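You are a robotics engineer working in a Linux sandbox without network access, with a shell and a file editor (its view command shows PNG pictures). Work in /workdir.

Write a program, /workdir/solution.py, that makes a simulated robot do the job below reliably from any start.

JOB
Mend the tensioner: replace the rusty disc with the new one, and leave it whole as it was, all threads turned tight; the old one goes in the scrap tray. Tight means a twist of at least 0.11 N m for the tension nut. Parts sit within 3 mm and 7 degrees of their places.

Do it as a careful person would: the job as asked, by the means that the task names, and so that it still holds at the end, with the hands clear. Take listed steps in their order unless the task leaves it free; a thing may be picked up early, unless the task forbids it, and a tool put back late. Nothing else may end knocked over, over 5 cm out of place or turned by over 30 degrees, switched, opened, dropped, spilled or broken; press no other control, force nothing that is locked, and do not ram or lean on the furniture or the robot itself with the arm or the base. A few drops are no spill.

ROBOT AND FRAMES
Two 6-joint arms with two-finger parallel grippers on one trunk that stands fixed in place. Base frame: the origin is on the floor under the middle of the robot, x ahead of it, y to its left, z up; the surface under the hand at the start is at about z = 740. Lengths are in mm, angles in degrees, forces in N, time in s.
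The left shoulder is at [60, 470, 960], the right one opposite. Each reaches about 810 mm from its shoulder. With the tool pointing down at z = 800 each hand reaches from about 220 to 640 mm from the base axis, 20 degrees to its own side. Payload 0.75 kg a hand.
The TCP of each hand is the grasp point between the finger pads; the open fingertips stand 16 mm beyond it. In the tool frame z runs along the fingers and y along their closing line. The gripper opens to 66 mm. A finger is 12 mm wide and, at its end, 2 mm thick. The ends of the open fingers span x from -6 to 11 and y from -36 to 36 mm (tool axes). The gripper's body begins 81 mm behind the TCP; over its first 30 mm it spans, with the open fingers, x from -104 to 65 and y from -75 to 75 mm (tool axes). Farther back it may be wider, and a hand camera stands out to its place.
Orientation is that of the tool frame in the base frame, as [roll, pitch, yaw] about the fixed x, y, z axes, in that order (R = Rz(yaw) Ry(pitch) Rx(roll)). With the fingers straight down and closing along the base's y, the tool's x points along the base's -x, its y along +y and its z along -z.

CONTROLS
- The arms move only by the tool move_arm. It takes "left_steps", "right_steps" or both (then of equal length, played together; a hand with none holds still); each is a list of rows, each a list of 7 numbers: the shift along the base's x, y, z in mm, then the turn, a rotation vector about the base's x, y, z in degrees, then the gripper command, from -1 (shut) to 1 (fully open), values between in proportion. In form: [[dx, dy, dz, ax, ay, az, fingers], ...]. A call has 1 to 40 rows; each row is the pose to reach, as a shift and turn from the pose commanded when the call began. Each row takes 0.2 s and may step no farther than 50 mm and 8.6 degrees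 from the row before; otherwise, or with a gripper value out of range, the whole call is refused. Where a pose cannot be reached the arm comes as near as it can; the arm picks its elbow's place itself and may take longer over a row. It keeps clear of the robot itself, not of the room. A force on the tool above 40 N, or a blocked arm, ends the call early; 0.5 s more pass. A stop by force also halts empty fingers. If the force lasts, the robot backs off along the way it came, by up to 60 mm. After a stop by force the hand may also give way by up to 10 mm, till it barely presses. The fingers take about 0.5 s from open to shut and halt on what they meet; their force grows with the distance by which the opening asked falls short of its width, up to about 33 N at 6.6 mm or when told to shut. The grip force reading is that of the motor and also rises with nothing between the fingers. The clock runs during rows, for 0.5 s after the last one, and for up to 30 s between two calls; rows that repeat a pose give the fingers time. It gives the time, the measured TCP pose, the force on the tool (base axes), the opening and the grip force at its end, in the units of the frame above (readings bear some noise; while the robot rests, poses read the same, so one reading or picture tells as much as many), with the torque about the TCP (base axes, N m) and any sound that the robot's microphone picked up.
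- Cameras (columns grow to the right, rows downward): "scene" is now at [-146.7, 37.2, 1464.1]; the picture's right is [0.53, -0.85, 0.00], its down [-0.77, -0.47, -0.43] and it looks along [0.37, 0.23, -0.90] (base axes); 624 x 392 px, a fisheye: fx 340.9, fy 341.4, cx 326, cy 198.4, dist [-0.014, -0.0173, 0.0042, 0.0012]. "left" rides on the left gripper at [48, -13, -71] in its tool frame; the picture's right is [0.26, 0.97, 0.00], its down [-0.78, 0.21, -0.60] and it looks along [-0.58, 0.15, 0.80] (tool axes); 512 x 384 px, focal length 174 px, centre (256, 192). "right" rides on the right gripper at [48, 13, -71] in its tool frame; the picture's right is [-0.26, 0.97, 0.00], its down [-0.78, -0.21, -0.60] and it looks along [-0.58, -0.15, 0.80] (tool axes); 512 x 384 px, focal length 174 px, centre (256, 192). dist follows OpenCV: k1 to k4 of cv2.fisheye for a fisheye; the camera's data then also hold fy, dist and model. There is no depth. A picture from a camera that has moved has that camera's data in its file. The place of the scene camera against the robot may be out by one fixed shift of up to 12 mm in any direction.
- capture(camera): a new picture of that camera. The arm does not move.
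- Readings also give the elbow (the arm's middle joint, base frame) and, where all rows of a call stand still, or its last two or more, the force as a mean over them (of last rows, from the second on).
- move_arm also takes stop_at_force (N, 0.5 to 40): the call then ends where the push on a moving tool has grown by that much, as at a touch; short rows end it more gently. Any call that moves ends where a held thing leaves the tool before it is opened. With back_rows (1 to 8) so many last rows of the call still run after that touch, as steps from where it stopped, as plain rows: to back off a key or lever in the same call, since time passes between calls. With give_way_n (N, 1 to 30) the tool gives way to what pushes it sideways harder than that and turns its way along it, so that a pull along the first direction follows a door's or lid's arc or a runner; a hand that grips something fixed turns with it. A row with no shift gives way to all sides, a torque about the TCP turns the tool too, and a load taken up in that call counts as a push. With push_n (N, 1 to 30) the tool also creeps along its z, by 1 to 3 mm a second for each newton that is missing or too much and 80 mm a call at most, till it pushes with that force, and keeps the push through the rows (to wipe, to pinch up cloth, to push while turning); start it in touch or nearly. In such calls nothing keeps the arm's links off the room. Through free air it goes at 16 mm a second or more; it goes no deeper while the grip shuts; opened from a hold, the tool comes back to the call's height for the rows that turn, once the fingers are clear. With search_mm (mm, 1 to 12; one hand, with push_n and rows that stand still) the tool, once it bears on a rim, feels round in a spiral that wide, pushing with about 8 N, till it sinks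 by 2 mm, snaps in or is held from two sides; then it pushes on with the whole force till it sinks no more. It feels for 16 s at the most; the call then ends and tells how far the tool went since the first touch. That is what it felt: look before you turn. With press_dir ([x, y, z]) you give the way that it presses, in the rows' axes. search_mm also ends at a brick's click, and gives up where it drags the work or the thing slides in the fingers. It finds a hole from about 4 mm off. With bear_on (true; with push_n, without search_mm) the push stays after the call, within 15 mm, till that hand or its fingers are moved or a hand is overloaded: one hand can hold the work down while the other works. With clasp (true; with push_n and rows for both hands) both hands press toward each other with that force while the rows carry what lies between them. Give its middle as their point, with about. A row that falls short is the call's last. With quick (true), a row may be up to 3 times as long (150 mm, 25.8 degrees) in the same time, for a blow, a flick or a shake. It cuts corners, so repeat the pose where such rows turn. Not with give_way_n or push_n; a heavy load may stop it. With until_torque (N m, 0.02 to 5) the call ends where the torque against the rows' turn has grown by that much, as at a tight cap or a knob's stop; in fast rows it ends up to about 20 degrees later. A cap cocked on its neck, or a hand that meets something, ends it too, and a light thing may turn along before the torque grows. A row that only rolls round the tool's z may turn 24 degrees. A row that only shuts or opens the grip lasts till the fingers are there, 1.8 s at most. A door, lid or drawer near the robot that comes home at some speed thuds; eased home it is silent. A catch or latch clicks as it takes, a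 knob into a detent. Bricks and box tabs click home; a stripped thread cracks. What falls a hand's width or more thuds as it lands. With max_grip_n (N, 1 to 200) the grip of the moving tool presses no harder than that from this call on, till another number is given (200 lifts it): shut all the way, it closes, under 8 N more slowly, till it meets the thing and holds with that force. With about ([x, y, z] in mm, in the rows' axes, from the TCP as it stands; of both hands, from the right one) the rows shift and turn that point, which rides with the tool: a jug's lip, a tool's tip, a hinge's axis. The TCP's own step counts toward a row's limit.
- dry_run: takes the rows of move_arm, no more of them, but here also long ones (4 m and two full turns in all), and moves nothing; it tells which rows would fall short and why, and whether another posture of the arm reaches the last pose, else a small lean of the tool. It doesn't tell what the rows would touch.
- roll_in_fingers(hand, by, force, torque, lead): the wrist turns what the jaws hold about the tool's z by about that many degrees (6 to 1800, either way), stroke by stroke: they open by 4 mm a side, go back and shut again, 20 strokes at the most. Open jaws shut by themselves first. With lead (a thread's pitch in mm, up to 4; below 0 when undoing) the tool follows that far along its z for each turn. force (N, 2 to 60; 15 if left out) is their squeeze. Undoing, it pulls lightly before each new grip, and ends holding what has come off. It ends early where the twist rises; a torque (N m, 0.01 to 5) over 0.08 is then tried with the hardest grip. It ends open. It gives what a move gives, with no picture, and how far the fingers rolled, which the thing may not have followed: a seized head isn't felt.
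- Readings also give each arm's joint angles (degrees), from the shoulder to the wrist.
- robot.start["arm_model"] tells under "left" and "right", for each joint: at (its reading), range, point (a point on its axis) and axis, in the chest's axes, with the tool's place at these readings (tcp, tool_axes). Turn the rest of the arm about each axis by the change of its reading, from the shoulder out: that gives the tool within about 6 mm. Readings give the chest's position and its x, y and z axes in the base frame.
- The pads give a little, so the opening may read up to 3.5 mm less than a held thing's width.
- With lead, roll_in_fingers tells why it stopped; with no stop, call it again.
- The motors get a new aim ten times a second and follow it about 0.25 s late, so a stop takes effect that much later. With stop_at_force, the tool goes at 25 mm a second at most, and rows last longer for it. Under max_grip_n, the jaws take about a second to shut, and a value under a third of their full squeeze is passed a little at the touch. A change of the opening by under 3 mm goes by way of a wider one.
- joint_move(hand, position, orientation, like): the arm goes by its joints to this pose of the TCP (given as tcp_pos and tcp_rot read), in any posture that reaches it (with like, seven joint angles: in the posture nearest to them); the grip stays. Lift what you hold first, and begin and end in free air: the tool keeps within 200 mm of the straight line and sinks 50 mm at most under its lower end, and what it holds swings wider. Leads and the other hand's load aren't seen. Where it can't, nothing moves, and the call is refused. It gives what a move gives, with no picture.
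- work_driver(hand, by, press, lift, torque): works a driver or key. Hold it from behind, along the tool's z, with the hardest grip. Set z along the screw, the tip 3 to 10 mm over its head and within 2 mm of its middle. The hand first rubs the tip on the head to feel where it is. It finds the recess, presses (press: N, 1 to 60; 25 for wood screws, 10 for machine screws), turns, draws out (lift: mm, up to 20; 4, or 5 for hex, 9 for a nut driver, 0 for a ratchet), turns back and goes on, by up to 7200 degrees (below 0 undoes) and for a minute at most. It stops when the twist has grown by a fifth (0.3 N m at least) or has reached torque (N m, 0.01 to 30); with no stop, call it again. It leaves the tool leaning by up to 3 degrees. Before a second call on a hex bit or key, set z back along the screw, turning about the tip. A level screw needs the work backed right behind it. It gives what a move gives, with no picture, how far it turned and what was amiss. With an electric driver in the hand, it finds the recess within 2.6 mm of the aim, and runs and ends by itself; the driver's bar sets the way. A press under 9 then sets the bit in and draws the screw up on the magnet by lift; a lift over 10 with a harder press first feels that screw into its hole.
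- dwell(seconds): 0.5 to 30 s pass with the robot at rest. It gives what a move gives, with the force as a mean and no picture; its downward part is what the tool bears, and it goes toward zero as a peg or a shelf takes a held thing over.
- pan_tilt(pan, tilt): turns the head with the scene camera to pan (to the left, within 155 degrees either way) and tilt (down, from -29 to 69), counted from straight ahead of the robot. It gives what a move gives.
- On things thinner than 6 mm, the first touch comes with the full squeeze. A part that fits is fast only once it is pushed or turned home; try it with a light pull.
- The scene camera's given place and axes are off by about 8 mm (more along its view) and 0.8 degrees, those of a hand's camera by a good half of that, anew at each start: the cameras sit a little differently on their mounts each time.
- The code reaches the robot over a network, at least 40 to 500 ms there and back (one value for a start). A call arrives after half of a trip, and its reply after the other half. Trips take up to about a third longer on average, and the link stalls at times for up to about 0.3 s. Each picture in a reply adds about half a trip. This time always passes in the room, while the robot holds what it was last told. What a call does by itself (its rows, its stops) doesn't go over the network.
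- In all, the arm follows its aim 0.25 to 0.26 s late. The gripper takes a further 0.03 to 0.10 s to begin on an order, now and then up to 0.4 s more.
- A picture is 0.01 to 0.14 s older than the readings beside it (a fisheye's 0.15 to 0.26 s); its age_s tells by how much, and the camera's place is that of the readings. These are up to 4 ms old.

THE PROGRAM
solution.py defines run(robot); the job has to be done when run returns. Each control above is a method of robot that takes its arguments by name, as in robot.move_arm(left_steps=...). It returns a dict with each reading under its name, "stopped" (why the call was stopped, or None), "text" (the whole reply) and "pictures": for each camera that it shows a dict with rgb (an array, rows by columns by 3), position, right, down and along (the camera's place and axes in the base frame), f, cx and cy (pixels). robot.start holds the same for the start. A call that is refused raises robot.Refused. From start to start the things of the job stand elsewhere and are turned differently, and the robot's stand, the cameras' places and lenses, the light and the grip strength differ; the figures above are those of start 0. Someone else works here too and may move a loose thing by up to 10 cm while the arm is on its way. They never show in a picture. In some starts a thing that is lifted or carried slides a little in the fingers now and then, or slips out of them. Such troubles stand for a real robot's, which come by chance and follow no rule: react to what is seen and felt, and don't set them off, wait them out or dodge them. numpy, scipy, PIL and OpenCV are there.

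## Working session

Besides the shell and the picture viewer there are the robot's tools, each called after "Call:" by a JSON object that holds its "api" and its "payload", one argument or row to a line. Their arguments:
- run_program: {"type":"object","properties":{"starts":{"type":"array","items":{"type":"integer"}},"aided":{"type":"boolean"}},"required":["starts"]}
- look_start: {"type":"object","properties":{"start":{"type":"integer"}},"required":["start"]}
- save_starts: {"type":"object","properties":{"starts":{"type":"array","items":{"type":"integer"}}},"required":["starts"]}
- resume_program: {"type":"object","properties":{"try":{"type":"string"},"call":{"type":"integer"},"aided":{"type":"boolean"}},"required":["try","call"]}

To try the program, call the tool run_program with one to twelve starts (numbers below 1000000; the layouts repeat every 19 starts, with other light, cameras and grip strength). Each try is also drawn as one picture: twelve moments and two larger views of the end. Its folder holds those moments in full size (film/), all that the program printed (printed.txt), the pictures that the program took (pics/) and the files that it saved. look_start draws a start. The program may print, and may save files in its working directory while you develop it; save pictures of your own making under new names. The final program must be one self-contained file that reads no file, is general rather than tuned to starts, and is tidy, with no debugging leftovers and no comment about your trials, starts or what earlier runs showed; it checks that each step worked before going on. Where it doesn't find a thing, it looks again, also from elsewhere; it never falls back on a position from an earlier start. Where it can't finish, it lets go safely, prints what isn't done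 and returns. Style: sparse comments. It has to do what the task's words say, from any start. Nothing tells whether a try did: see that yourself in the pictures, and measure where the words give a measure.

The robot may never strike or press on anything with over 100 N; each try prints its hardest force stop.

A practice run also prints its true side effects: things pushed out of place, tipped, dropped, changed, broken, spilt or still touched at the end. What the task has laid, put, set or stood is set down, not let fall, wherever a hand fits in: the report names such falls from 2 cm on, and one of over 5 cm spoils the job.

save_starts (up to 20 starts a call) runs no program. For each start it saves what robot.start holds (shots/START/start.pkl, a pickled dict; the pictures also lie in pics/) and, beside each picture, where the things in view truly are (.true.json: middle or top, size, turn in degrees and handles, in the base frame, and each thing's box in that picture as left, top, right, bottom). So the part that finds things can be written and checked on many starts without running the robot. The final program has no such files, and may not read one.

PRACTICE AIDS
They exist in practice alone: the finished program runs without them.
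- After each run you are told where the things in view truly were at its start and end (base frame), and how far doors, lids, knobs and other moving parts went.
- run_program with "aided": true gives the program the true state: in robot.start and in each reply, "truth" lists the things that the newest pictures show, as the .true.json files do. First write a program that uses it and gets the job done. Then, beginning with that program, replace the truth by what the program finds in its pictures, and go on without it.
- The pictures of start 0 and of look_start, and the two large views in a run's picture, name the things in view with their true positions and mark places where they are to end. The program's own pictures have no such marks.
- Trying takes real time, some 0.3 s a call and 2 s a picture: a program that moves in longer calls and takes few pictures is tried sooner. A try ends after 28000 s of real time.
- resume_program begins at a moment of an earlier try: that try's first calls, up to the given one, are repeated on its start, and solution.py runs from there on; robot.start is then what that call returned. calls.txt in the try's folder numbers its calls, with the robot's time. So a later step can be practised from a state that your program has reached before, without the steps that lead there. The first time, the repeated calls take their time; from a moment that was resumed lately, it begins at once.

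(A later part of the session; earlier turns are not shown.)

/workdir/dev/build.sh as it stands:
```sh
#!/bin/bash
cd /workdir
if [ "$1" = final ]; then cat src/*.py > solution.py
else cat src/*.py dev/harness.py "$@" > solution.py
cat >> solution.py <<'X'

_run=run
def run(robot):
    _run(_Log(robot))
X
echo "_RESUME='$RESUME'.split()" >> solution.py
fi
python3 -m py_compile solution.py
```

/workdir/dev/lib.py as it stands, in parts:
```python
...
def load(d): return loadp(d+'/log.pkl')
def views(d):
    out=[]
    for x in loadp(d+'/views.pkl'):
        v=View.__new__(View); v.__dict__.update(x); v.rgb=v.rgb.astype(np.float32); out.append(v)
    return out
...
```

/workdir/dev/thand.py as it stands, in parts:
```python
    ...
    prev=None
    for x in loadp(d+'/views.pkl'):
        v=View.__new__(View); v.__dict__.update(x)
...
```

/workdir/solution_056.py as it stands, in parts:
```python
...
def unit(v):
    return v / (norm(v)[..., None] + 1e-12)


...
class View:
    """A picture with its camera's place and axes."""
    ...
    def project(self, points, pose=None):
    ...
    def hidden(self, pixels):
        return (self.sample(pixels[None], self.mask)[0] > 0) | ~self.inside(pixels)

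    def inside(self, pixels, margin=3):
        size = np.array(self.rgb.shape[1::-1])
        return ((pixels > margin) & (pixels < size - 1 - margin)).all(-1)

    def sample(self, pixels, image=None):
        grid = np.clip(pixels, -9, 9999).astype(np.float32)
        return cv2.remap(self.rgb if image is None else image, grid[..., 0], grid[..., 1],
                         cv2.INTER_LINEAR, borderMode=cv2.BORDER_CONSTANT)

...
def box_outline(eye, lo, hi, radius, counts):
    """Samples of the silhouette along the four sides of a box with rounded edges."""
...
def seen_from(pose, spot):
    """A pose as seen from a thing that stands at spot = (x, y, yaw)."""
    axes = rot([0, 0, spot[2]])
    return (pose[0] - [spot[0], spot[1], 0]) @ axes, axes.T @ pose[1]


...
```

View /tmp/m.png

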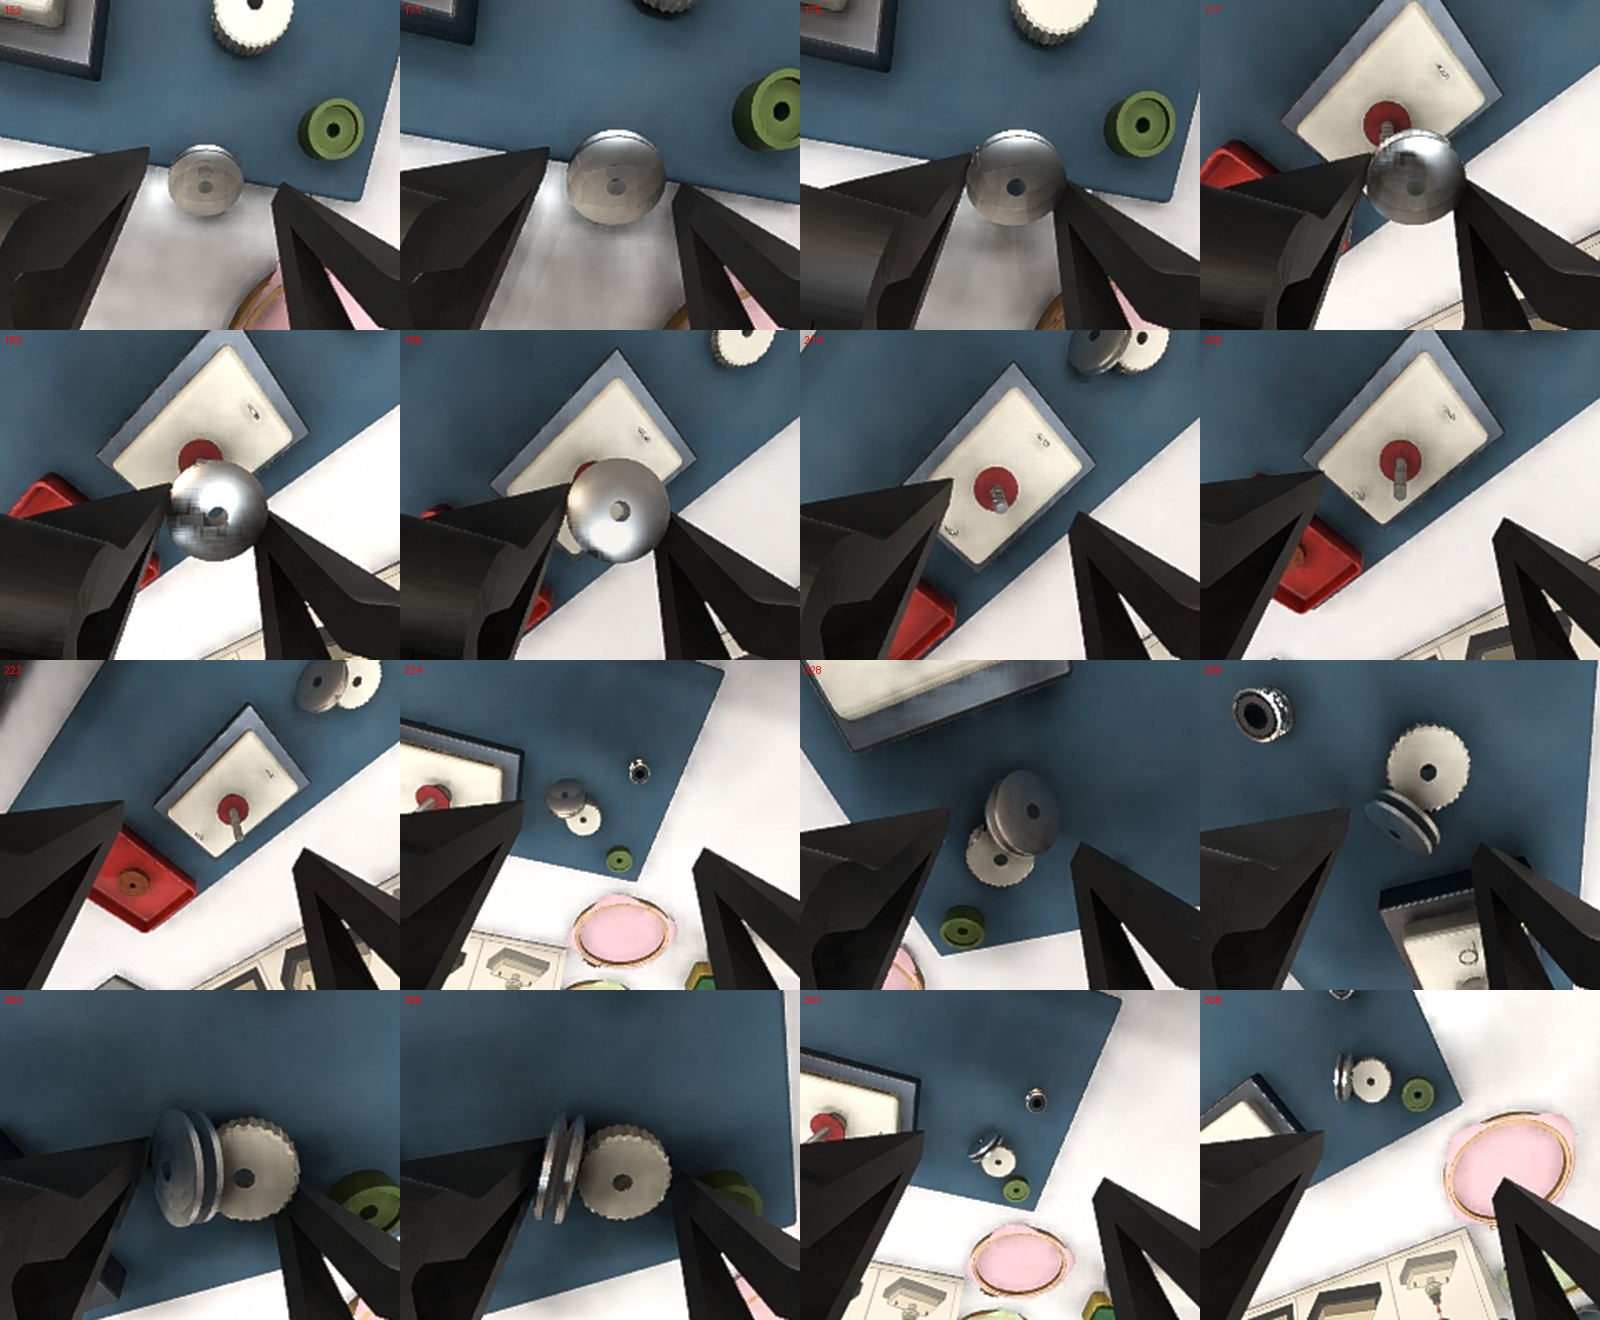

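```bash
cd /workdir && dev/build.sh
```

```text
(no output)
```

Call:
{"api": "run_program", "payload": {
  "starts": [623],
  "aided": true
}}

```text
start 623: the program ran to its end; ended at 741 s after 434 calls; force stops 0; side effects: none; picture: runs/057_start623/film.png
truly, at the start (base frame, mm): disc middle [413.0, 147.0, 752.0], turned -38.0 degrees; spring cup middle [340.0, 40.0, 814.0], turned -90.0 degrees; tension spring middle [340.0, 40.0, 826.0], turned -90.0 degrees; tension nut middle [340.0, 40.0, 843.0], turned -90.0 degrees; rusty disc middle [340.0, 40.0, 803.0], turned -90.0 degrees; scrap top [340.0, -95.0, 752.0], turned -90.0 degrees; scrap tray middle [340.0, -95.0, 759.0], turned -90.0 degrees; tensioner block middle [340.0, 40.0, 795.0], turned -90.0 degrees; service board middle [310.0, 40.0, 744.0], turned -90.0 degrees; tensioner leaflet middle [630.0, -35.0, 873.0], turned -90.0 degrees; embroidery hoop middle [504.0, 239.0, 744.0], turned -20.0 degrees; lint roller middle [460.0, 460.0, 766.0], turned -85.0 degrees
truly, at the end (base frame, mm): disc middle [340.0, 41.0, 803.0], turned 48.0 degrees; spring cup middle [340.0, 41.0, 814.0], turned -93.0 degrees; tension nut middle [340.0, 41.0, 843.0], turned -130.0 degrees; rusty disc middle [340.0, -95.0, 757.0], turned -97.0 degrees; scrap top [340.0, -95.0, 752.0], turned -90.0 degrees; lint roller middle [460.0, 460.0, 766.0], turned -85.0 degrees; sponge middle [550.0, 410.0, 756.0]; embroidery hoop middle [504.0, 239.0, 744.0], turned -20.0 degrees; linen square middle [593.0, -473.0, 753.0], its own corners [[459.0, -340.0, 753.0], [467.0, -597.0, 759.0], [710.0, -598.0, 753.0], [704.0, -342.0, 759.0]], 100% lying open; wool pressing mat middle [590.0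, -470.0, 746.0], turned -90.0 degrees; scrap tray middle [340.0, -95.0, 759.0], turned -90.0 degrees; folded fabric middle [670.0, 490.0, 748.0], turned -87.0 degrees; tensioner block middle [340.0, 41.0, 795.0], turned -90.0 degrees
The tensioner is mended, its nut tight at 0.20 N m, the rusty disc in the tray.
```

```bash
cd /workdir && awk '/>> set_down rusty/{f=1} />> pick spring cup/{f=0} f' runs/057_start623/dbg.txt | cut -c1-200 | sed -E 's/ +/ /g; s/\(array//; s/([0-9])\.[0-9]{6,}/\1/' | tail -n +5 | head -70
```

```text
[126 240s] look left 31/0 tcp [ 0.05 -136.44 809.85] shift [ 0.99 0.25 -0.2 ] tilt [ 6.27 -13.45] gap 46.5 block [-1.19 1.2 0.59] ([ 0., 1., 795.]), -90.0, 0)
[126 240s] == see rusty disc True err [-0.7 -0.6 1.2] tilt 0/0 0.81
[126 240s] >> pick new disc
[128 249s] mv l 24 tcp [ 80.4 106.2 792.2] err [-1.3 -0.1 -2.4] dq [-28.16 -2.91 12.28 14.87 29.4 29.73] miss [ 0.13 0.22 0.1 -0.06 -0.11 -0.05] F [6.6, -4.7, -1.3] g 48.6
[129 249s] look left 94/8 tcp [ 81.15 103.25 800.37] shift [ 0.77 -2.95 8.19] tilt [-26.91 0.74] gap 48.6 block [ 6.23 4.32 -0.49] ([ 0., 1., 795.]), -90.0, 0)
[129 249s] == see new disc True err [ 0.2 -3.4 3.1] tilt 27/29 0.74
[130 250s] mv l 2 tcp [ 83.1 102.9 768.1] err [ 1.3 -0.2 3.1] dq [ 0.21 4.26 -1.2 -0.59 -2.62 -0.45] miss [-0.04 -0.22 -0.27 -0.09 0.33 -0.02] F [-17.0, 10.8, 2.1] g 48.6
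[131 252s] mv l 1 tcp [ 83.5 102.5 767.7] err [ 1.7 -0.6 2.7] dq [ 0.08 0.36 0. 0. -0.06 0. ] miss [-0.07 -0.3 -0.08 0.01 -0.03 -0.38] F [2.4, -1.3, 2.0] g 48.1
[132 253s] mv l 1 tcp [ 83.3 102.7 767.8] err [ 2.2 -0.5 4.3] dq [0.11 0.53 0. 0. 0.11 0. ] miss [-0.11 -0.5 -0.04 0.02 0. -0.03] F [2.8, -1.6, 1.8] g 48.6
[133 255s] mv l 1 tcp [ 83.3 102.6 767.7] err [ 2.6 -0.5 4.8] dq [0.14 0.6 0. 0. 0.04 0. ] miss [-0.17 -0.58 0.01 0.08 -0.06 -0.02] F [-9.5, 7.4, 3.1] g 48.4
[134 256s] mv l 1 tcp [ 83.4 102.4 767.6] err [ 2.9 -0.6 4.6] dq [0.16 0.59 0. 0. 0.08 0. ] miss [-0.19 -0.4 -0.31 0.09 0.19 -0.09] F [19.0, -11.3, 2.7] g 48.3
[135 258s] mv l 1 tcp [ 83.3 102.7 767.7] err [2.2 0.4 2.8] dq [0.18 0.34 0. 0. 0.11 0. ] miss [-0.19 -0.39 0.08 -0.02 -0.14 -0.1 ] F [2.6, -0.8, 2.4] g 48.7
[136 259s] mv l 1 tcp [ 83.2 102.6 767.8] err [2.8 0.1 4.2] dq [0.22 0.51 0. 0. 0.11 0. ] miss [-0.22 -0.5 -0.03 0.03 -0.05 0.1 ] F [-3.6, 3.5, 2.1] g 48.5
[137 260s] mv l 1 tcp [ 83.2 102.5 767.6] err [ 3.1 -0. 4.8] dq [0.24 0.6 0. 0. 0.02 0. ] miss [-0.26 -0.72 0.25 0.08 -0.33 -0.09] F [20.5, -12.2, 3.3] g 48.1
[138 262s] mv l 1 tcp [ 82.9 101.7 768.5] err [ 3. -0.7 5.6] dq [0.25 0.59 0. 0. 0.09 0. ] miss [-0.18 -0.61 -0.13 0.05 0.07 0.01] F [3.2, -0.9, 2.7] g 48.1
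[139 263s] mv l 1 tcp [ 82.7 102.2 767.8] err [ 1.6 -1.5 5. ] dq [-0.06 0.69 0. 0. 0.06 0. ] miss [-0.08 -0.56 -0.01 0.27 0.03 -0.12] F [-0.5, 0.1, 3.5] g 48.4
[140 265s] mv l 1 tcp [ 82.8 102.1 767.7] err [ 0.9 -1.1 2.8] dq [-0.04 0.35 0. 0. 0.01 0. ] miss [ 0.04 -0.28 -0.12 -0.01 0.08 -0.09] F [-0.5, 1.0, 1.5] g 48.4
[141 266s] mv l 1 tcp [ 82.8 102.3 767.8] err [ 1.3 -1.4 4.4] dq [-0.06 0.53 0. 0. 0.05 0. ] miss [ 0.03 -0.43 -0.18 0.02 0.18 0.01] F [-0.6, -0.4, 3.1] g 48.5
[142 268s] mv l 1 tcp [ 83. 102.7 768.2] err [ 1. -0.5 3.3] dq [-0.02 0.36 0. 0. -0. 0. ] miss [ 0.02 -0.34 -0.1 -0.12 0.18 -0.02] F [-15.9, 10.3, 2.8] g 48.5
[143 269s] mv l 1 tcp [ 84.4 101.7 767. ] err [ 2.9 -1.8 3.6] dq [ 0.03 0.56 0. 0. -0.09 0. ] miss [-0.04 -0.25 -0.46 0.01 0.01 0.1 ] F [12.0, -8.6, 1.2] g 48.7
[144 270s] mv l 1 tcp [ 84.2 101.9 767. ] err [ 2.3 -1.1 2.2] dq [0.05 0.34 0. 0. 0.47 0. ] miss [-0.09 -0.36 0.06 0.08 -0.47 -0.02] F [0.5, -0.9, 1.6] g 48.7
[145 272s] mv l 1 tcp [ 83.7 102.7 767.4] err [ 3. -1. 3.7] dq [0.07 0.51 0. 0. 0.65 0. ] miss [-0.12 -0.36 -0.25 -0.01 -0.09 0.12] F [-1.5, 1.0, 0.8] g 48.7
[146 273s] mv l 1 tcp [ 83.6 102.8 767.4] err [ 1.9 -0. 2.6] dq [0.14 0.34 0. 0. 0.11 0. ] miss [-0.22 -0.36 0.1 0.22 -0.15 -0. ] F [18.7, -11.4, 1.3] g 48.5
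[147 273s] look left 63/2 tcp [ 83.84 102.57 765.94] shift [ 0.27 -0.18 -1.48] tilt [-27.59 1.26] gap 48.5 block [ 6.33 5.26 -0.42] ([ -1., 1., 795.]), -90.0, 0)
[147 273s] == see new disc True err [ 0.3 -3.6 4. ] tilt 28/29 0.90
[148 275s] mv l 1 tcp [ 83.6 102.9 766.1] err [ 1.5 0. -0.5] dq [0.09 0. 0. 0. 0.45 0. ] miss [-0.12 -0.05 0.09 0.02 -0.43 0.22] F [5.9, -3.6, -2.0] g 48.8
[149 276s] mv l 1 tcp [ 82.2 104.1 766.7] err [ 0.9 1.1 -0.2] dq [0.15 0. 0. 0. 0.57 0. ] miss [-0.15 0.03 -0.01 -0.05 0.01 -0.01] F [2.6, -0.1, -0.2] g 48.7
[150 278s] mv l 1 tcp [ 82.3 103.9 766.7] err [0.7 1.6 1. ] dq [ 0.23 0.06 0. 0. -0.33 0. ] miss [-0.22 -0.14 0.12 0.01 0.14 0.18] F [-3.6, 2.8, 0.5] g 48.7
[151 279s] mv l 1 tcp [ 83.2 102.1 766.6] err [2.1 0.2 1.2] dq [ 0.27 0.1 0. 0. -0.26 0. ] miss [-0.17 -0.09 -0.15 0.02 -0.08 -0.06] F [8.6, -5.8, -0.4] g 48.7
[152 280s] mv l 1 tcp [ 82.9 103. 766.3] err [ 0.7 0.1 -0.9] dq [0. 0. 0. 0. 0.41 0. ] miss [-0.01 -0.01 0.13 -0.13 -0.37 0.18] F [-4.6, 2.9, -1.0] g 48.7
[153 280s] look left 71/5 tcp [ 82.94 103.12 766.49] shift [0.06 0.11 0.19] tilt [-27.63 1.55] gap 48.7 block [6.38 5.17 0.08] ([ -1., 1., 795.]), -90.0, 0)
[153 280s] == see new disc True err [ 0.3 -3.7 4.3] tilt 28/29 0.84
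[155 284s] mv l 5 tcp [ 81.7 104.9 788.4] err [-0.2 2.1 -2.7] dq [ 0.26 -3.49 1.61 -0.41 1.05 0.68] miss [-0.15 0.21 0.23 -0.09 -0.1 -0.16] F [13.0, -8.8, -3.8] g 32.6
[156 284s] look left 83/7 tcp [ 81.56 105.15 788.22] shift [-0.13 0.25 -0.2 ] tilt [-27.05 1.87] gap 32.6 block [6.86 5.13 0. ] ([ -1., 1., 795.]), -90.0, 0)
[156 284s] == in_hand new disc [ 3.79 0.23 12.67] off 0.6 err [ 0.3 -3. 5.9] tilt 28/28 0.93
[156 284s] >> put_on new disc
[157 290s] mv l 25 tcp [ 9.6 1.3 869.9] err [ 1. -0.5 -1. ] dq [ 20.64 -18.69 13.82 -15.21 -19.5 -29.6 ] miss [-0.17 0.31 -0.34 0.28 0.09 0.02] F [3.8, -4.0, -1.6] g 32.6
[158 290s] look left 122/24 tcp [ 10. 4.18 863.52] shift [ 0.38 2.91 -6.4 ] tilt [-0.23 0.74] gap 32.6 block [-0.12 8.15 0.57] ([ -1., 1., 795.]), -90.0, 0)
[158 290s] == in_hand new disc [ 3.79 0.23 12.67] off 0.6 err [ 1.1 -0.4 0.9] tilt 1/2 0.00
[159 292s] mv l 1 tcp [ 2.8 4.4 862.4] err [ 1.2 -0.4 -1. ] dq [ 0.84 -1.49 2.69 -0.22 -1.93 0.92] miss [-0.14 0.23 -0.19 0.14 -0.1 -0.33] F [8.7, -11.6, 0.8] g 32.6
[160 294s] mv l 1 tcp [ 1.6 4.9 860.5] err [-0.1 0.1 -0.4] dq [0.08 0.17 0. 0. 0.19 0. ] miss [-0.03 -0.06 0.18 0.09 -0.21 0.07] F [6.2, -8.7, 0.8] g 32.6
[161 296s] mv l 5 tcp [ 1.6 4.8 857.8] err [-0.1 -0. 3.4] dq [-0.01 0.49 0.36 -0. -0.86 -0.01] miss [-0.05 -0.48 0.17 0.18 0.01 -0.19] F [-1.1, 1.8, 1.1] g 32.6
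[162 298s] mv l 3 tcp [ 1. 5.5 856.6] err [-0.7 0.6 3.1] dq [-0.02 0.34 0.29 -0. -0.63 -0.02] miss [ 0.03 -0.36 0. 0.01 0.44 -0.08] F [-3.2, 4.1, -0.4] g 32.6
[163 300s] mv l 5 tcp [ 1.9 6.2 871.4] err [0.9 0.7 0.5] dq [ 0.16 -1.06 -1.05 -0.41 2.13 0.59] miss [-0.15 -0.07 0.02 0.05 0.02 -0.18] F [5.7, -6.1, 0.8] g 32.6
[164 300s] look left 121/23 tcp [ 1.38 5.96 871.37] shift [-0.49 -0.22 -0.05] tilt [0.42 0.16] gap 32.6 block [-0.25 8.39 0.59] ([ -1., 1., 795.]), -90.0, 0)
[164 300s] == in_hand new disc [ 4.42 0.23 10.51] off 12.6 err [ 0.2 -0.2 0.9] tilt 13/16 0.85
[165 302s] mv l 2 tcp [ 1.5 3.6 858.6] err [-1.6 0.7 -1.6] dq [ -0.1 10.49 -16.08 0.37 17.32 -0.22] miss [ 0.03 -0.01 0.39 0.18 -0.1 -0.01] F [-8.5, 12.7, -3.5] g 32.6
[166 303s] mv l 1 tcp [ 1.9 3.3 857.5] err [-1.2 0.4 -0.8] dq [-0.11 0. 0. 0. -0.42 0. ] miss [0.08 0.02 0.14 0.02 0.08 0.06] F [-2.6, 3.4, -2.3] g 32.6
[167 304s] mv l 1 tcp [ 3.1 2.2 857.7] err [ 0. -0.8 -2.6] dq [-0.09 -0.32 0. 0. -0.11 0. ] miss [ 0.04 0.22 0.08 0.01 -0.42 -0.1 ] F [9.8, -14.0, 0.3] g 32.6
[168 306s] mv l 1 tcp [ 2.5 3.8 857. ] err [-0.5 0.9 -0.8] dq [-0.04 0. 0. 0. 0.19 0. ] miss [ 0.04 -0.01 0.2 -0.11 0.02 -0.03] F [-0.3, 0.7, -1.8] g 32.6
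[169 308s] mv l 1 tcp [ 2.8 3.4 856.9] err [-0.2 0.5 0.1] dq [ 0.01 0. 0. 0. -0.29 0. ] miss [-0.02 -0.05 0.09 0.02 0.05 0.03] F [-5.1, 8.3, -2.3] g 32.6
[170 309s] mv l 1 tcp [ 2.9 3.2 857.1] err [-0.1 0.3 0.4] dq [ 0.01 0. 0. 0. -0.15 0. ] miss [-0.01 -0.01 -0.04 0. 0.14 0. ] F [-4.9, 7.9, -2.6] g 32.6
[171 311s] mv l 4 tcp [ 3.1 2.9 854.9] err [0.1 0. 3.7] dq [ 0.01 0.45 0.32 0. -0.77 0. ] miss [-0.01 -0.39 -0.01 -0. 0.21 -0.13] F [8.2, -13.8, 8.2] g 32.6
[172 313s] mv l 4 tcp [ 3.1 3. 853.5] err [0.1 0.1 3.3] dq [ 0.01 0.29 0.38 0. -0.67 0.01] miss [-0.01 -0.33 -0.05 -0.01 0.24 -0.13] F [8.9, -13.8, 7.7] g 32.4
[173 315s] mv l 5 tcp [ 3.7 2.8 869.7] err [ 0.5 -0.1 2. ] dq [ 0.05 -0.3 -2.15 -0.12 3.1 0.28] miss [-0.02 -0.26 0.06 -0.06 -0.06 0.02] F [4.0, -4.6, 1.7] g 32.4
[174 315s] look left 139/41 tcp [ 3.64 3.08 870.03] shift [-0.09 0.26 0.33] tilt [-5.89 9.66] gap 32.4 block [-0.28 7. 0.2 ] ([ -1., 1., 795.]), -90.0, 0)
[174 315s] == in_hand new disc [ 4.63 0.38 10.4 ] off 21.2 err [ 0.4 -0.2 -0.3] tilt 10/15 0.79
[175 317s] mv l 2 tcp [ 4.9 -0.4 862.1] err [-0. -0.2 3.2] dq [ -0.03 10.49 -16.15 0.27 14.45 -0.32] miss [-0.02 -0.39 0.08 0.09 0.06 -0.06] F [-14.1, 19.8, -2.3] g 32.4
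[176 318s] mv l 1 tcp [ 4.3 0.5 854.4] err [-0.6 0.7 -4.6] dq [-0.02 0.34 0. 0. -0.13 0. ] miss [ 0.01 0.54 -0.03 0.01 0.03 0.01] F [-7.6, 10.7, -4.9] g 32.4
[177 320s] mv l 1 tcp [ 4.7 0.2 856.6] err [-0.3 0.4 -2.4] dq [-0.02 -0.52 0. 0. 0. 0. ] miss [-0.01 0.15 0.21 0.02 -0.19 0.02] F [-5.8, 8.3, -3.4] g 32.4
[178 321s] mv l 1 tcp [ 4.7 -0.1 854.8] err [-0.3 0.2 -1.6] dq [ 0. 0. 0. 0. -0.16 0. ] miss [ 0.01 0.13 0.09 0.01 -0.09 -0.01] F [9.4, -14.9, 0.6] g 32.4
[179 323s] mv l 1 tcp [ 4.4 0.5 854.2] err [-0.6 0.7 -2.3] dq [-0.02 -0.18 0. 0. 0.02 0. ] miss [ 0.01 0.11 0.29 -0.01 -0.15 -0. ] F [-7.6, 8.9, -3.2] g 32.4
[180 324s] mv l 1 tcp [ 5. -0.4 854.1] err [ 0. -0.2 -2.4] dq [-0.02 -0.28 0. 0. -0.11 0. ] miss [ 0.01 0.2 0.09 0.01 -0.28 -0.02] F [15.2, -24.9, 4.0] g 32.4
[181 325s] mv l 1 tcp [ 4.6 -0. 855.2] err [-0.3 0.2 -1.3] dq [-0. -0.25 0. 0. 0.2 0. ] miss [-0. 0.18 -0.04 0.06 0.06 0.01] F [7.1, -10.0, 0.3] g 32.4
[182 327s] mv l 4 tcp [ 4.7 0.1 852.8] err [-0.3 0.3 2.9] dq [-0.02 0.39 0.24 -0.01 -0.63 -0.02] miss [-0.02 -0.4 0.21 0.05 0.1 -0.17] F [-11.3, 16.5, -1.6] g 32.4
[183 329s] mv l 3 tcp [ 5.8 -1.2 852.8] err [ 0.8 -1. 3.8] dq [-0. 0.33 0.1 -0. -0.43 -0.01] miss [-0.01 -0.01 -0.77 -0.01 0.56 -0.1 ] F [10.3, -14.4, 9.7] g 32.4
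[184 332s] mv l 5 tcp [ 6.6 -1.6 869.3] err [ 0.8 -0.3 2.8] dq [ 0.09 -0.16 -2.24 -0.22 2.75 0.34] miss [-0.1 -0.45 0.22 0.11 -0.25 -0.33] F [5.8, -8.2, 1.9] g 32.4
[185 332s] look left 152/41 tcp [ 5.72 -1.43 869.01] shift [-0.87 0.16 -0.26] tilt [-10.69 16.12] gap 32.4 block [-0.27 6.01 0.3 ] ([ -1., 1., 795.]), -90.0, 0)
[185 332s] == in_hand new disc [5.06 0.27 9.2 ] off 32.2 err [ 0.6 -0.7 0.1] tilt 13/16 0.92
[185 332s] >> park new disc
```

```bash
cd /workdir && grep '] look ' runs/057_start623/dbg.txt | sed -E 's/ +/ /g; s/\(array//; s/([0-9])\.[0-9]{6,}/\1/; s/gap [0-9.]+//; s/look left//' | cut -c1-150 | sed -n '1,4p;14,40p'; cat > dev/ov.py <<'E'
import sys,pickle,numpy as np,cv2,importlib.util
spec=importlib.util.spec_from_file_location('s','/workdir/solution_056.py'); S=importlib.util.module_from_spec(spec); sys.modules['s']=S; spec.loader.exec_module(S)
f=open(sys.argv[1]+'/views.pkl','rb'); want=list(map(int,sys.argv[2:])); ims=[]
while 1:
    try: d=pickle.load(f)
    except EOFError: break
    if d['n'] not in want: continue
    v=S.View.__new__(S.View); v.__dict__.update(d)
    k=1.5; im=cv2.resize(d['rgb'],None,fx=k,fy=k,interpolation=cv2.INTER_CUBIC)
    for pose,box,c in ((v.pose,S.BOARD_BOX,(255,0,0)),(S.seen_from(v.pose,d['block']),S.PLATE_BOX,(0,255,0))):
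        for p in v.project(S.box_outline(pose[0],*box)[0],pose):
            if np.abs(p).max()<2000: cv2.circle(im,tuple(((p+.5)*k-.5).round().astype(int).tolist()),1,c,-1)
    cv2.putText(im,str(d['n']),(5,20),0,0.7,(255,255,0),2); ims.append(im)
while len(ims)%2: ims.append(ims[0]*0)
cv2.imwrite('/tmp/m.png',np.vstack([np.hstack(ims[i:i+2]) for i in range(0,len(ims),2)])[...,::-1])
E
python3 dev/ov.py runs/057_start623 126 129 158 174
```

```text
[7 10s]  188/38 tcp [-28.03 138.2 951.04] shift [ 1.86 11.18 -0.75] tilt [1.87 5.92]  block [-0.18 -0.72 0.12] ([ 0., 0., 795.]), -90.0, 0)
[9 15s]  160/36 tcp [-43.02 11.47 930.56] shift [-2.46 -0.26 -0.4 ] tilt [-0.3 -0.27]  block [ 0.73 -0.75 0.41] ([ 0., 0., 795.]), -90.0, 0)
[12 20s]  141/39 tcp [ 0.99 -2.89 880.54] shift [-0.05 -0.4 -0.17] tilt [ 0.15 -0.19]  block [ 0.17 -0.72 0.61] ([ 0., 0., 795.]), -90.0, 0)
[16 28s]  141/39 tcp [ 0.6 -0.4 851.01] shift [ 1.27 0.66 -0.12] tilt [0.59 0.31]  block [ 0.42 0.15 -0.11] ([ 0., 0., 795.]), -90.0, 0)
[67 136s]  58/11 tcp [ 14.68 102.39 830.14] shift [ 0.6 -0.45 0.49] tilt [-0.11 -0.29]  block [-1.3 1.28 0.11] ([ -1., 1., 795.]), -90.0, 0)
[74 148s]  58/5 tcp [ 1.84 109.69 801.19] shift [0.65 0.44 0.37] tilt [ 0.16 -0.51]  block [-1.5 0.81 -0.08] ([ -1., 1., 795.]), -90.0, 0)
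[77 154s]  158/50 tcp [ -1.01 -0.42 874.84] shift [-2.14 -0.38 -0.61] tilt [ 0.06 -0.26]  block [-0.8 0.13 0.65] ([ -1., 1., 795.]), -90.0, 0)
[85 165s]  150/45 tcp [ 0.28 -1.29 876.96] shift [-0.27 -0.02 -0.11] tilt [-0.01 -0.07]  block [-0.76 0.04 0.82] ([ -1., 1., 795.]), -90.0, 0)
[87 170s]  128/0.0 tcp [-38.43 137.87 841.7 ] shift [1.96 0.84 0.22] tilt [-0.07 -0.18]  block [-0.65 0.16 0.81] ([ -1., 1., 795.]), -90.0, 0)
[92 179s]  125/0 tcp [-49.22 150.03 803.33] shift [ 0.34 0.1 -0.04] tilt [-0.12 0.44]  block [-0.64 -0.16 0.75] ([ -1., 1., 795.]), -90.0, 0)
[95 185s]  162/55 tcp [ 1.3 -2.74 874.36] shift [-1.17 -0.86 -0.01] tilt [ 0.15 -0.31]  block [-0.69 0.22 0.63] ([ -1., 1., 795.]), -90.0, 0)
[101 194s]  139/39 tcp [ 0. -1.34 869.17] shift [-0.03 -0.3 0.02] tilt [-0.45 0.13]  block [-0.81 -0.15 0.8 ] ([ -1., 1., 795.]), -90.0, 0)
[103 199s]  41/8 tcp [ 55.85 148.11 835.07] shift [ 1.2 1.12 -0.34] tilt [-0.03 -0.05]  block [-1.99 -0.54 3.83] ([ -1., 1., 795.]), -90.0, 0)
[108 208s]  28/0.0 tcp [ 43.9 157.03 798.5 ] shift [0.16 0.19 0.02] tilt [-0.17 -0.17]  block [-1.98 -0.54 3.82] ([ -1., 1., 795.]), -90.0, 0)
[111 214s]  162/54 tcp [ -1.1 -2.07 872.81] shift [-1.25 -1.03 0.35] tilt [0.14 0.03]  block [-0.83 0.08 0.69] ([ -1., 1., 795.]), -90.0, 0)
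[119 228s]  130/34 tcp [ -0.9 -1.08 870.2 ] shift [-0.63 -0.33 -0.04] tilt [-0.46 0.08]  block [-0.7 0.01 0.8 ] ([ 0., 1., 795.]), -90.0, 0)
[121 232s]  38/2 tcp [ 4.22 -135.66 859.03] shift [ 1.19 0.49 -1. ] tilt [ 6.38 -12.92]  block [-1.25 1.04 0.65] ([ 0., 1., 795.]), -90.0, 0)
[126 240s]  31/0 tcp [ 0.05 -136.44 809.85] shift [ 0.99 0.25 -0.2 ] tilt [ 6.27 -13.45]  block [-1.19 1.2 0.59] ([ 0., 1., 795.]), -90.0, 0)
[129 249s]  94/8 tcp [ 81.15 103.25 800.37] shift [ 0.77 -2.95 8.19] tilt [-26.91 0.74]  block [ 6.23 4.32 -0.49] ([ 0., 1., 795.]), -90.0, 0)
[147 273s]  63/2 tcp [ 83.84 102.57 765.94] shift [ 0.27 -0.18 -1.48] tilt [-27.59 1.26]  block [ 6.33 5.26 -0.42] ([ -1., 1., 795.]), -90.0, 0)
[153 280s]  71/5 tcp [ 82.94 103.12 766.49] shift [0.06 0.11 0.19] tilt [-27.63 1.55]  block [6.38 5.17 0.08] ([ -1., 1., 795.]), -90.0, 0)
[156 284s]  83/7 tcp [ 81.56 105.15 788.22] shift [-0.13 0.25 -0.2 ] tilt [-27.05 1.87]  block [6.86 5.13 0. ] ([ -1., 1., 795.]), -90.0, 0)
[158 290s]  122/24 tcp [ 10. 4.18 863.52] shift [ 0.38 2.91 -6.4 ] tilt [-0.23 0.74]  block [-0.12 8.15 0.57] ([ -1., 1., 795.]), -90.0, 0)
[164 300s]  121/23 tcp [ 1.38 5.96 871.37] shift [-0.49 -0.22 -0.05] tilt [0.42 0.16]  block [-0.25 8.39 0.59] ([ -1., 1., 795.]), -90.0, 0)
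[174 315s]  139/41 tcp [ 3.64 3.08 870.03] shift [-0.09 0.26 0.33] tilt [-5.89 9.66]  block [-0.28 7. 0.2 ] ([ -1., 1., 795.]), -90.0, 0)
[185 332s]  152/41 tcp [ 5.72 -1.43 869.01] shift [-0.87 0.16 -0.26] tilt [-10.69 16.12]  block [-0.27 6.01 0.3 ] ([ -1., 1., 795.]), -90.0, 0)
[187 338s]  118/23 tcp [-27.37 106.38 820.16] shift [1.57 0.94 0.1 ] tilt [-25.55 -6.1 ]  block [-0.26 1.13 0.24] ([ -1., 1., 795.]), -90.0, 0)
[194 350s]  90/4 tcp [-40.5 103.73 797.21] shift [ 0.08 0.26 -0.22] tilt [-26. -6.64]  block [ 0.03 1.19 -0.59] ([ 0., 1., 795.]), -90.0, 0)
[198 361s]  118/4 tcp [-51.04 99.73 796.02] shift [-1.47 1.44 -0.84] tilt [-0.32 0.95]  block [-1.07 1.18 0.24] ([ 0., 1., 795.]), -90.0, 0)
[200 362s]  97/0.0 tcp [-50.07 97.01 766.83] shift [0.41 0.21 0. ] tilt [ 0.25 -0.26]  block [-1.04 1.18 0.23] ([ 0., 1., 795.]), -90.0, 0)
[203 366s]  107/6 tcp [-51.89 98.01 790.38] shift [-0.16 0.05 0.04] tilt [-0.17 -0.02]  block [-1.03 1.18 0.21] ([ 0., 1., 795.]), -90.0, 0)
```

View /tmp/m.png

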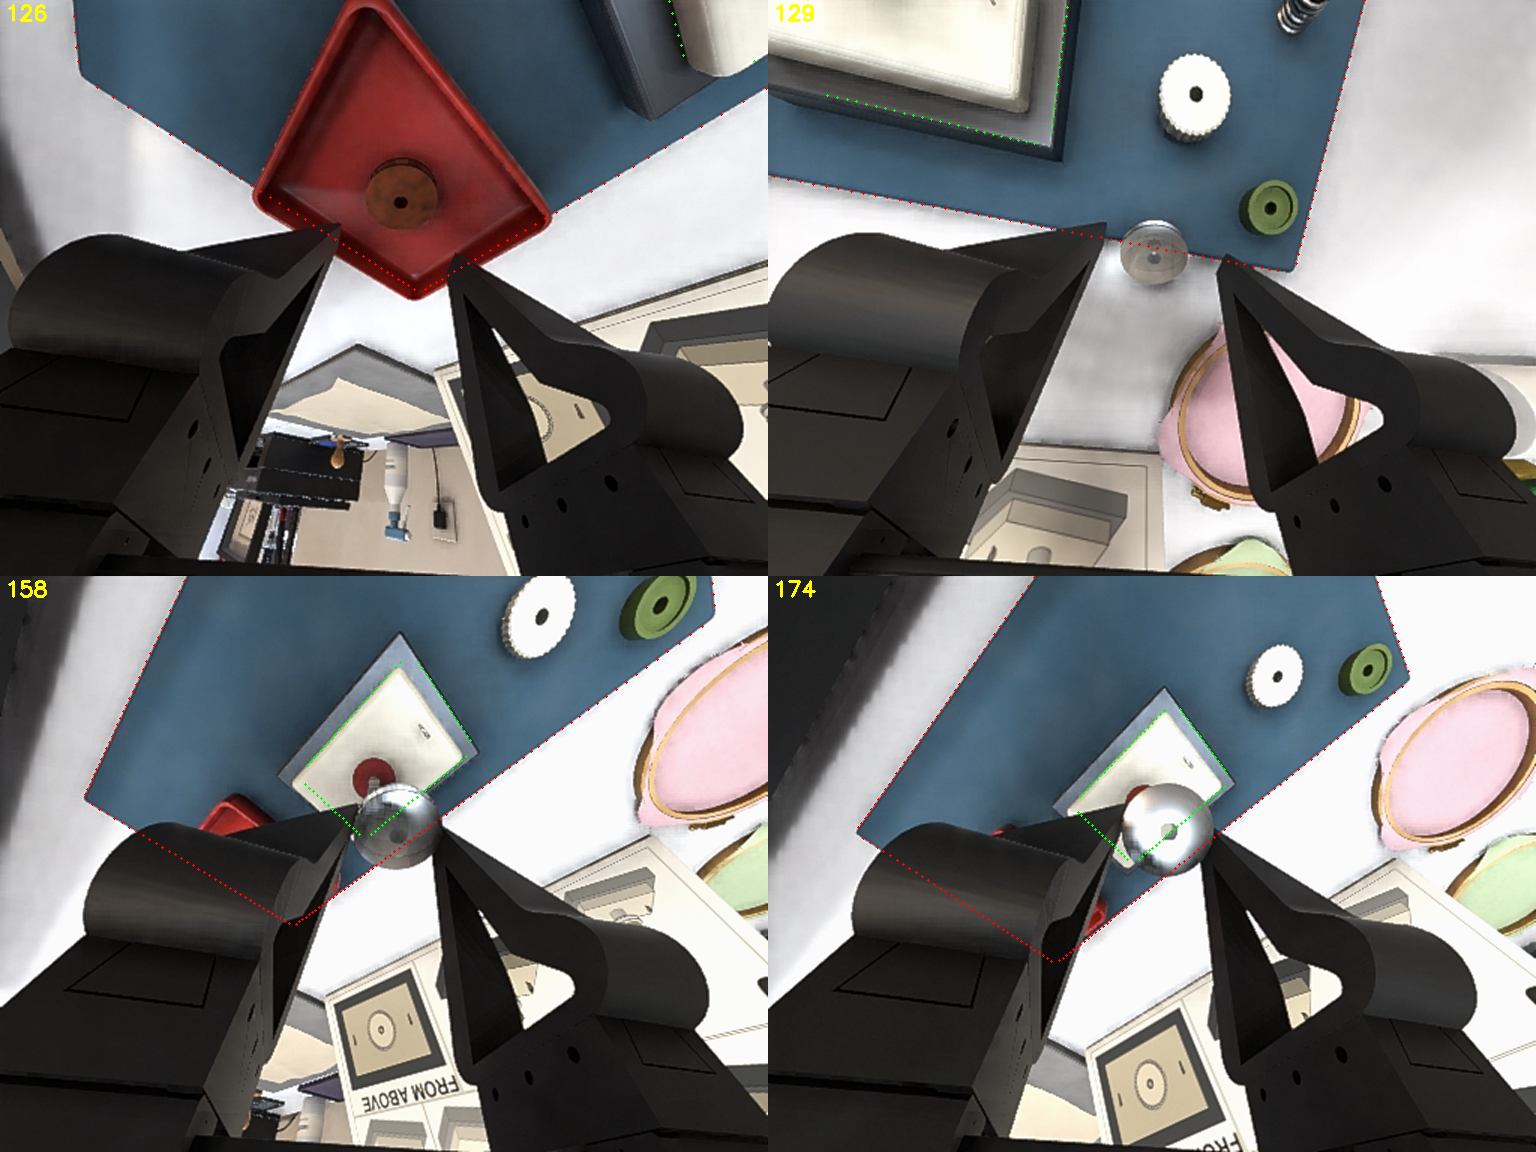

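```bash
cd /workdir && cat > dev/platecol.py <<'E'
import sys,pickle,glob,numpy as np,cv2,importlib.util
spec=importlib.util.spec_from_file_location('s','/workdir/solution_056.py'); S=importlib.util.module_from_spec(spec); sys.modules['s']=S; spec.loader.exec_module(S)
rows=[];runs=[r for p in ('026','030','039','043','045','055','057') for r in sorted(glob.glob(f'runs/{p}_*'))]
FOOT=((-40,-55,748),(40,55,768),1.5,(16,24)); nv=0
for ri,run in enumerate(runs):
    try: f=open(run+'/views.pkl','rb')
    except: continue
    bad=[]
    while 1:
        try: d=pickle.load(f)
        except EOFError: break
        t=d['truth']['tensioner block']; nv+=1
        if t is None: continue
        e=np.hypot(*(d['block'][:2]-t[0][:2]))
        if e>2.8: bad.append((d['n'],round(float(e)))); continue
        v=S.View.__new__(S.View); v.__dict__.update(d); v.rgb=v.rgb.astype(np.float32)
        pose=S.seen_from(v.pose,d['block'])
        for kind,box in enumerate((S.PLATE_BOX,FOOT)):
            P,T,O=S.box_outline(pose[0] if kind==0 else 9999*S.UP,*box)
            px=v.project(P,pose); n=S.unit(v.project(P+.1*T,pose)-px)[:,::-1]*[1,-1]; n*=np.sign(((v.project(P+.1*O,pose)-px)*n).sum(1))[:,None]
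            ok=~v.hidden(px)&v.inside(px,8)
            c=v.sample(px[:,None]+np.array([-2.5,-.5,.5,2.5])[:,None]*n[:,None])
            rows.append(np.c_[np.full(len(P),ri),np.full(len(P),d['n']),np.full(len(P),kind),O[:,2]<-0.02,np.full(len(P),np.hypot(*v.tool[0][:2])),c.reshape(-1,12)][ok])
    if bad: print(run[5:],bad[:12])
print(nv); np.save('/tmp/platecol.npy',np.vstack(rows)); pickle.dump(runs,open('/tmp/platecol.pkl','wb'))
E
python3 dev/platecol.py | head -40
```

```text
026_start102 [(208, 3)]
026_start103 [(137, 6), (175, 4), (180, 3)]
026_start104 [(191, 3), (194, 3)]
026_start110 [(120, 9), (128, 9), (131, 8)]
039_start339 [(154, 9)]
039_start431 [(136, 7), (141, 7)]
043_start574 [(97, 4), (102, 5)]
043_start578 [(13, 6)]
043_start585 [(88, 5)]
055_start610 [(329, 3), (331, 3)]
055_start617 [(288, 3)]
057_start623 [(129, 7), (147, 8), (153, 8), (156, 9), (158, 7), (164, 7), (174, 6), (185, 5), (279, 3)]
3396
```

```bash
cd /workdir && python3 - <<'E'
import numpy as np,cv2
R=np.load('/tmp/platecol.npy'); C=R[:,5:].reshape(-1,4,3)
bl=lambda c:(c[...,2]-c[...,0])/(c[...,2]+c[...,0]+10)
i,o=C[:,0],C[:,3]
valid=(bl(o)>bl(i)+.07)&(o[:,2]>40)&(i[:,0]>o[:,0]+20)&(i[:,1]>70)
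ims=[]
for name,m in (('plate top near post',(R[:,2]==0)&(R[:,3]==0)&(R[:,4]<45)),('plate top far',(R[:,2]==0)&(R[:,3]==0)&(R[:,4]>=45)),('plate lower',(R[:,2]==0)&(R[:,3]==1)),('foot near',(R[:,2]==1)&(R[:,4]<45)),('foot far',(R[:,2]==1)&(R[:,4]>=45))):
    k=m&valid; print(name,m.sum(),k.sum(),'inner blueness',np.percentile(bl(i[k]),[1,10,50,90,99]).round(3),'inner G',np.percentile(i[k,1],[1,10,50,90,99]).round(),'outer bl',np.percentile(bl(o[k]),[1,10,50,90,99]).round(2))
    H=np.histogram2d(i[k,1],bl(i[k]),[64,64],[[0,256],[-.16,.16]])[0]
    im=cv2.resize((np.log1p(H)/np.log1p(H.max())*255).astype(np.uint8),(300,300),interpolation=0); im[:,150]=128; cv2.putText(im,name,(4,16),0,.5,255,1); im[:,0]=255; ims.append(im)
cv2.imwrite('/tmp/m.png',np.hstack(ims))
E
```

```text
plate top near post 107057 79401 inner blueness [-0.095 -0.078 -0.057 -0.037 -0.012] inner G [ 98. 143. 182. 221. 247.] outer bl [0.01 0.05 0.1  0.15 0.21]
plate top far 26439 9406 inner blueness [-0.092 -0.062 -0.041 -0.021  0.002] inner G [108. 176. 214. 242. 253.] outer bl [0.01 0.04 0.14 0.23 0.26]
plate lower 60845 45468 inner blueness [-0.147 -0.093 -0.065 -0.039 -0.021] inner G [ 73. 105. 179. 215. 242.] outer bl [0.02 0.06 0.09 0.11 0.12]
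foot near 143264 96985 inner blueness [-0.058 -0.013  0.076  0.1    0.113] inner G [ 71.  78. 107. 154. 197.] outer bl [0.16 0.19 0.22 0.25 0.26]
foot far 50823 6802 inner blueness [-0.08  -0.044 -0.004  0.084  0.107] inner G [ 71.  75.  95. 211. 247.] outer bl [0.03 0.13 0.22 0.25 0.26]
```

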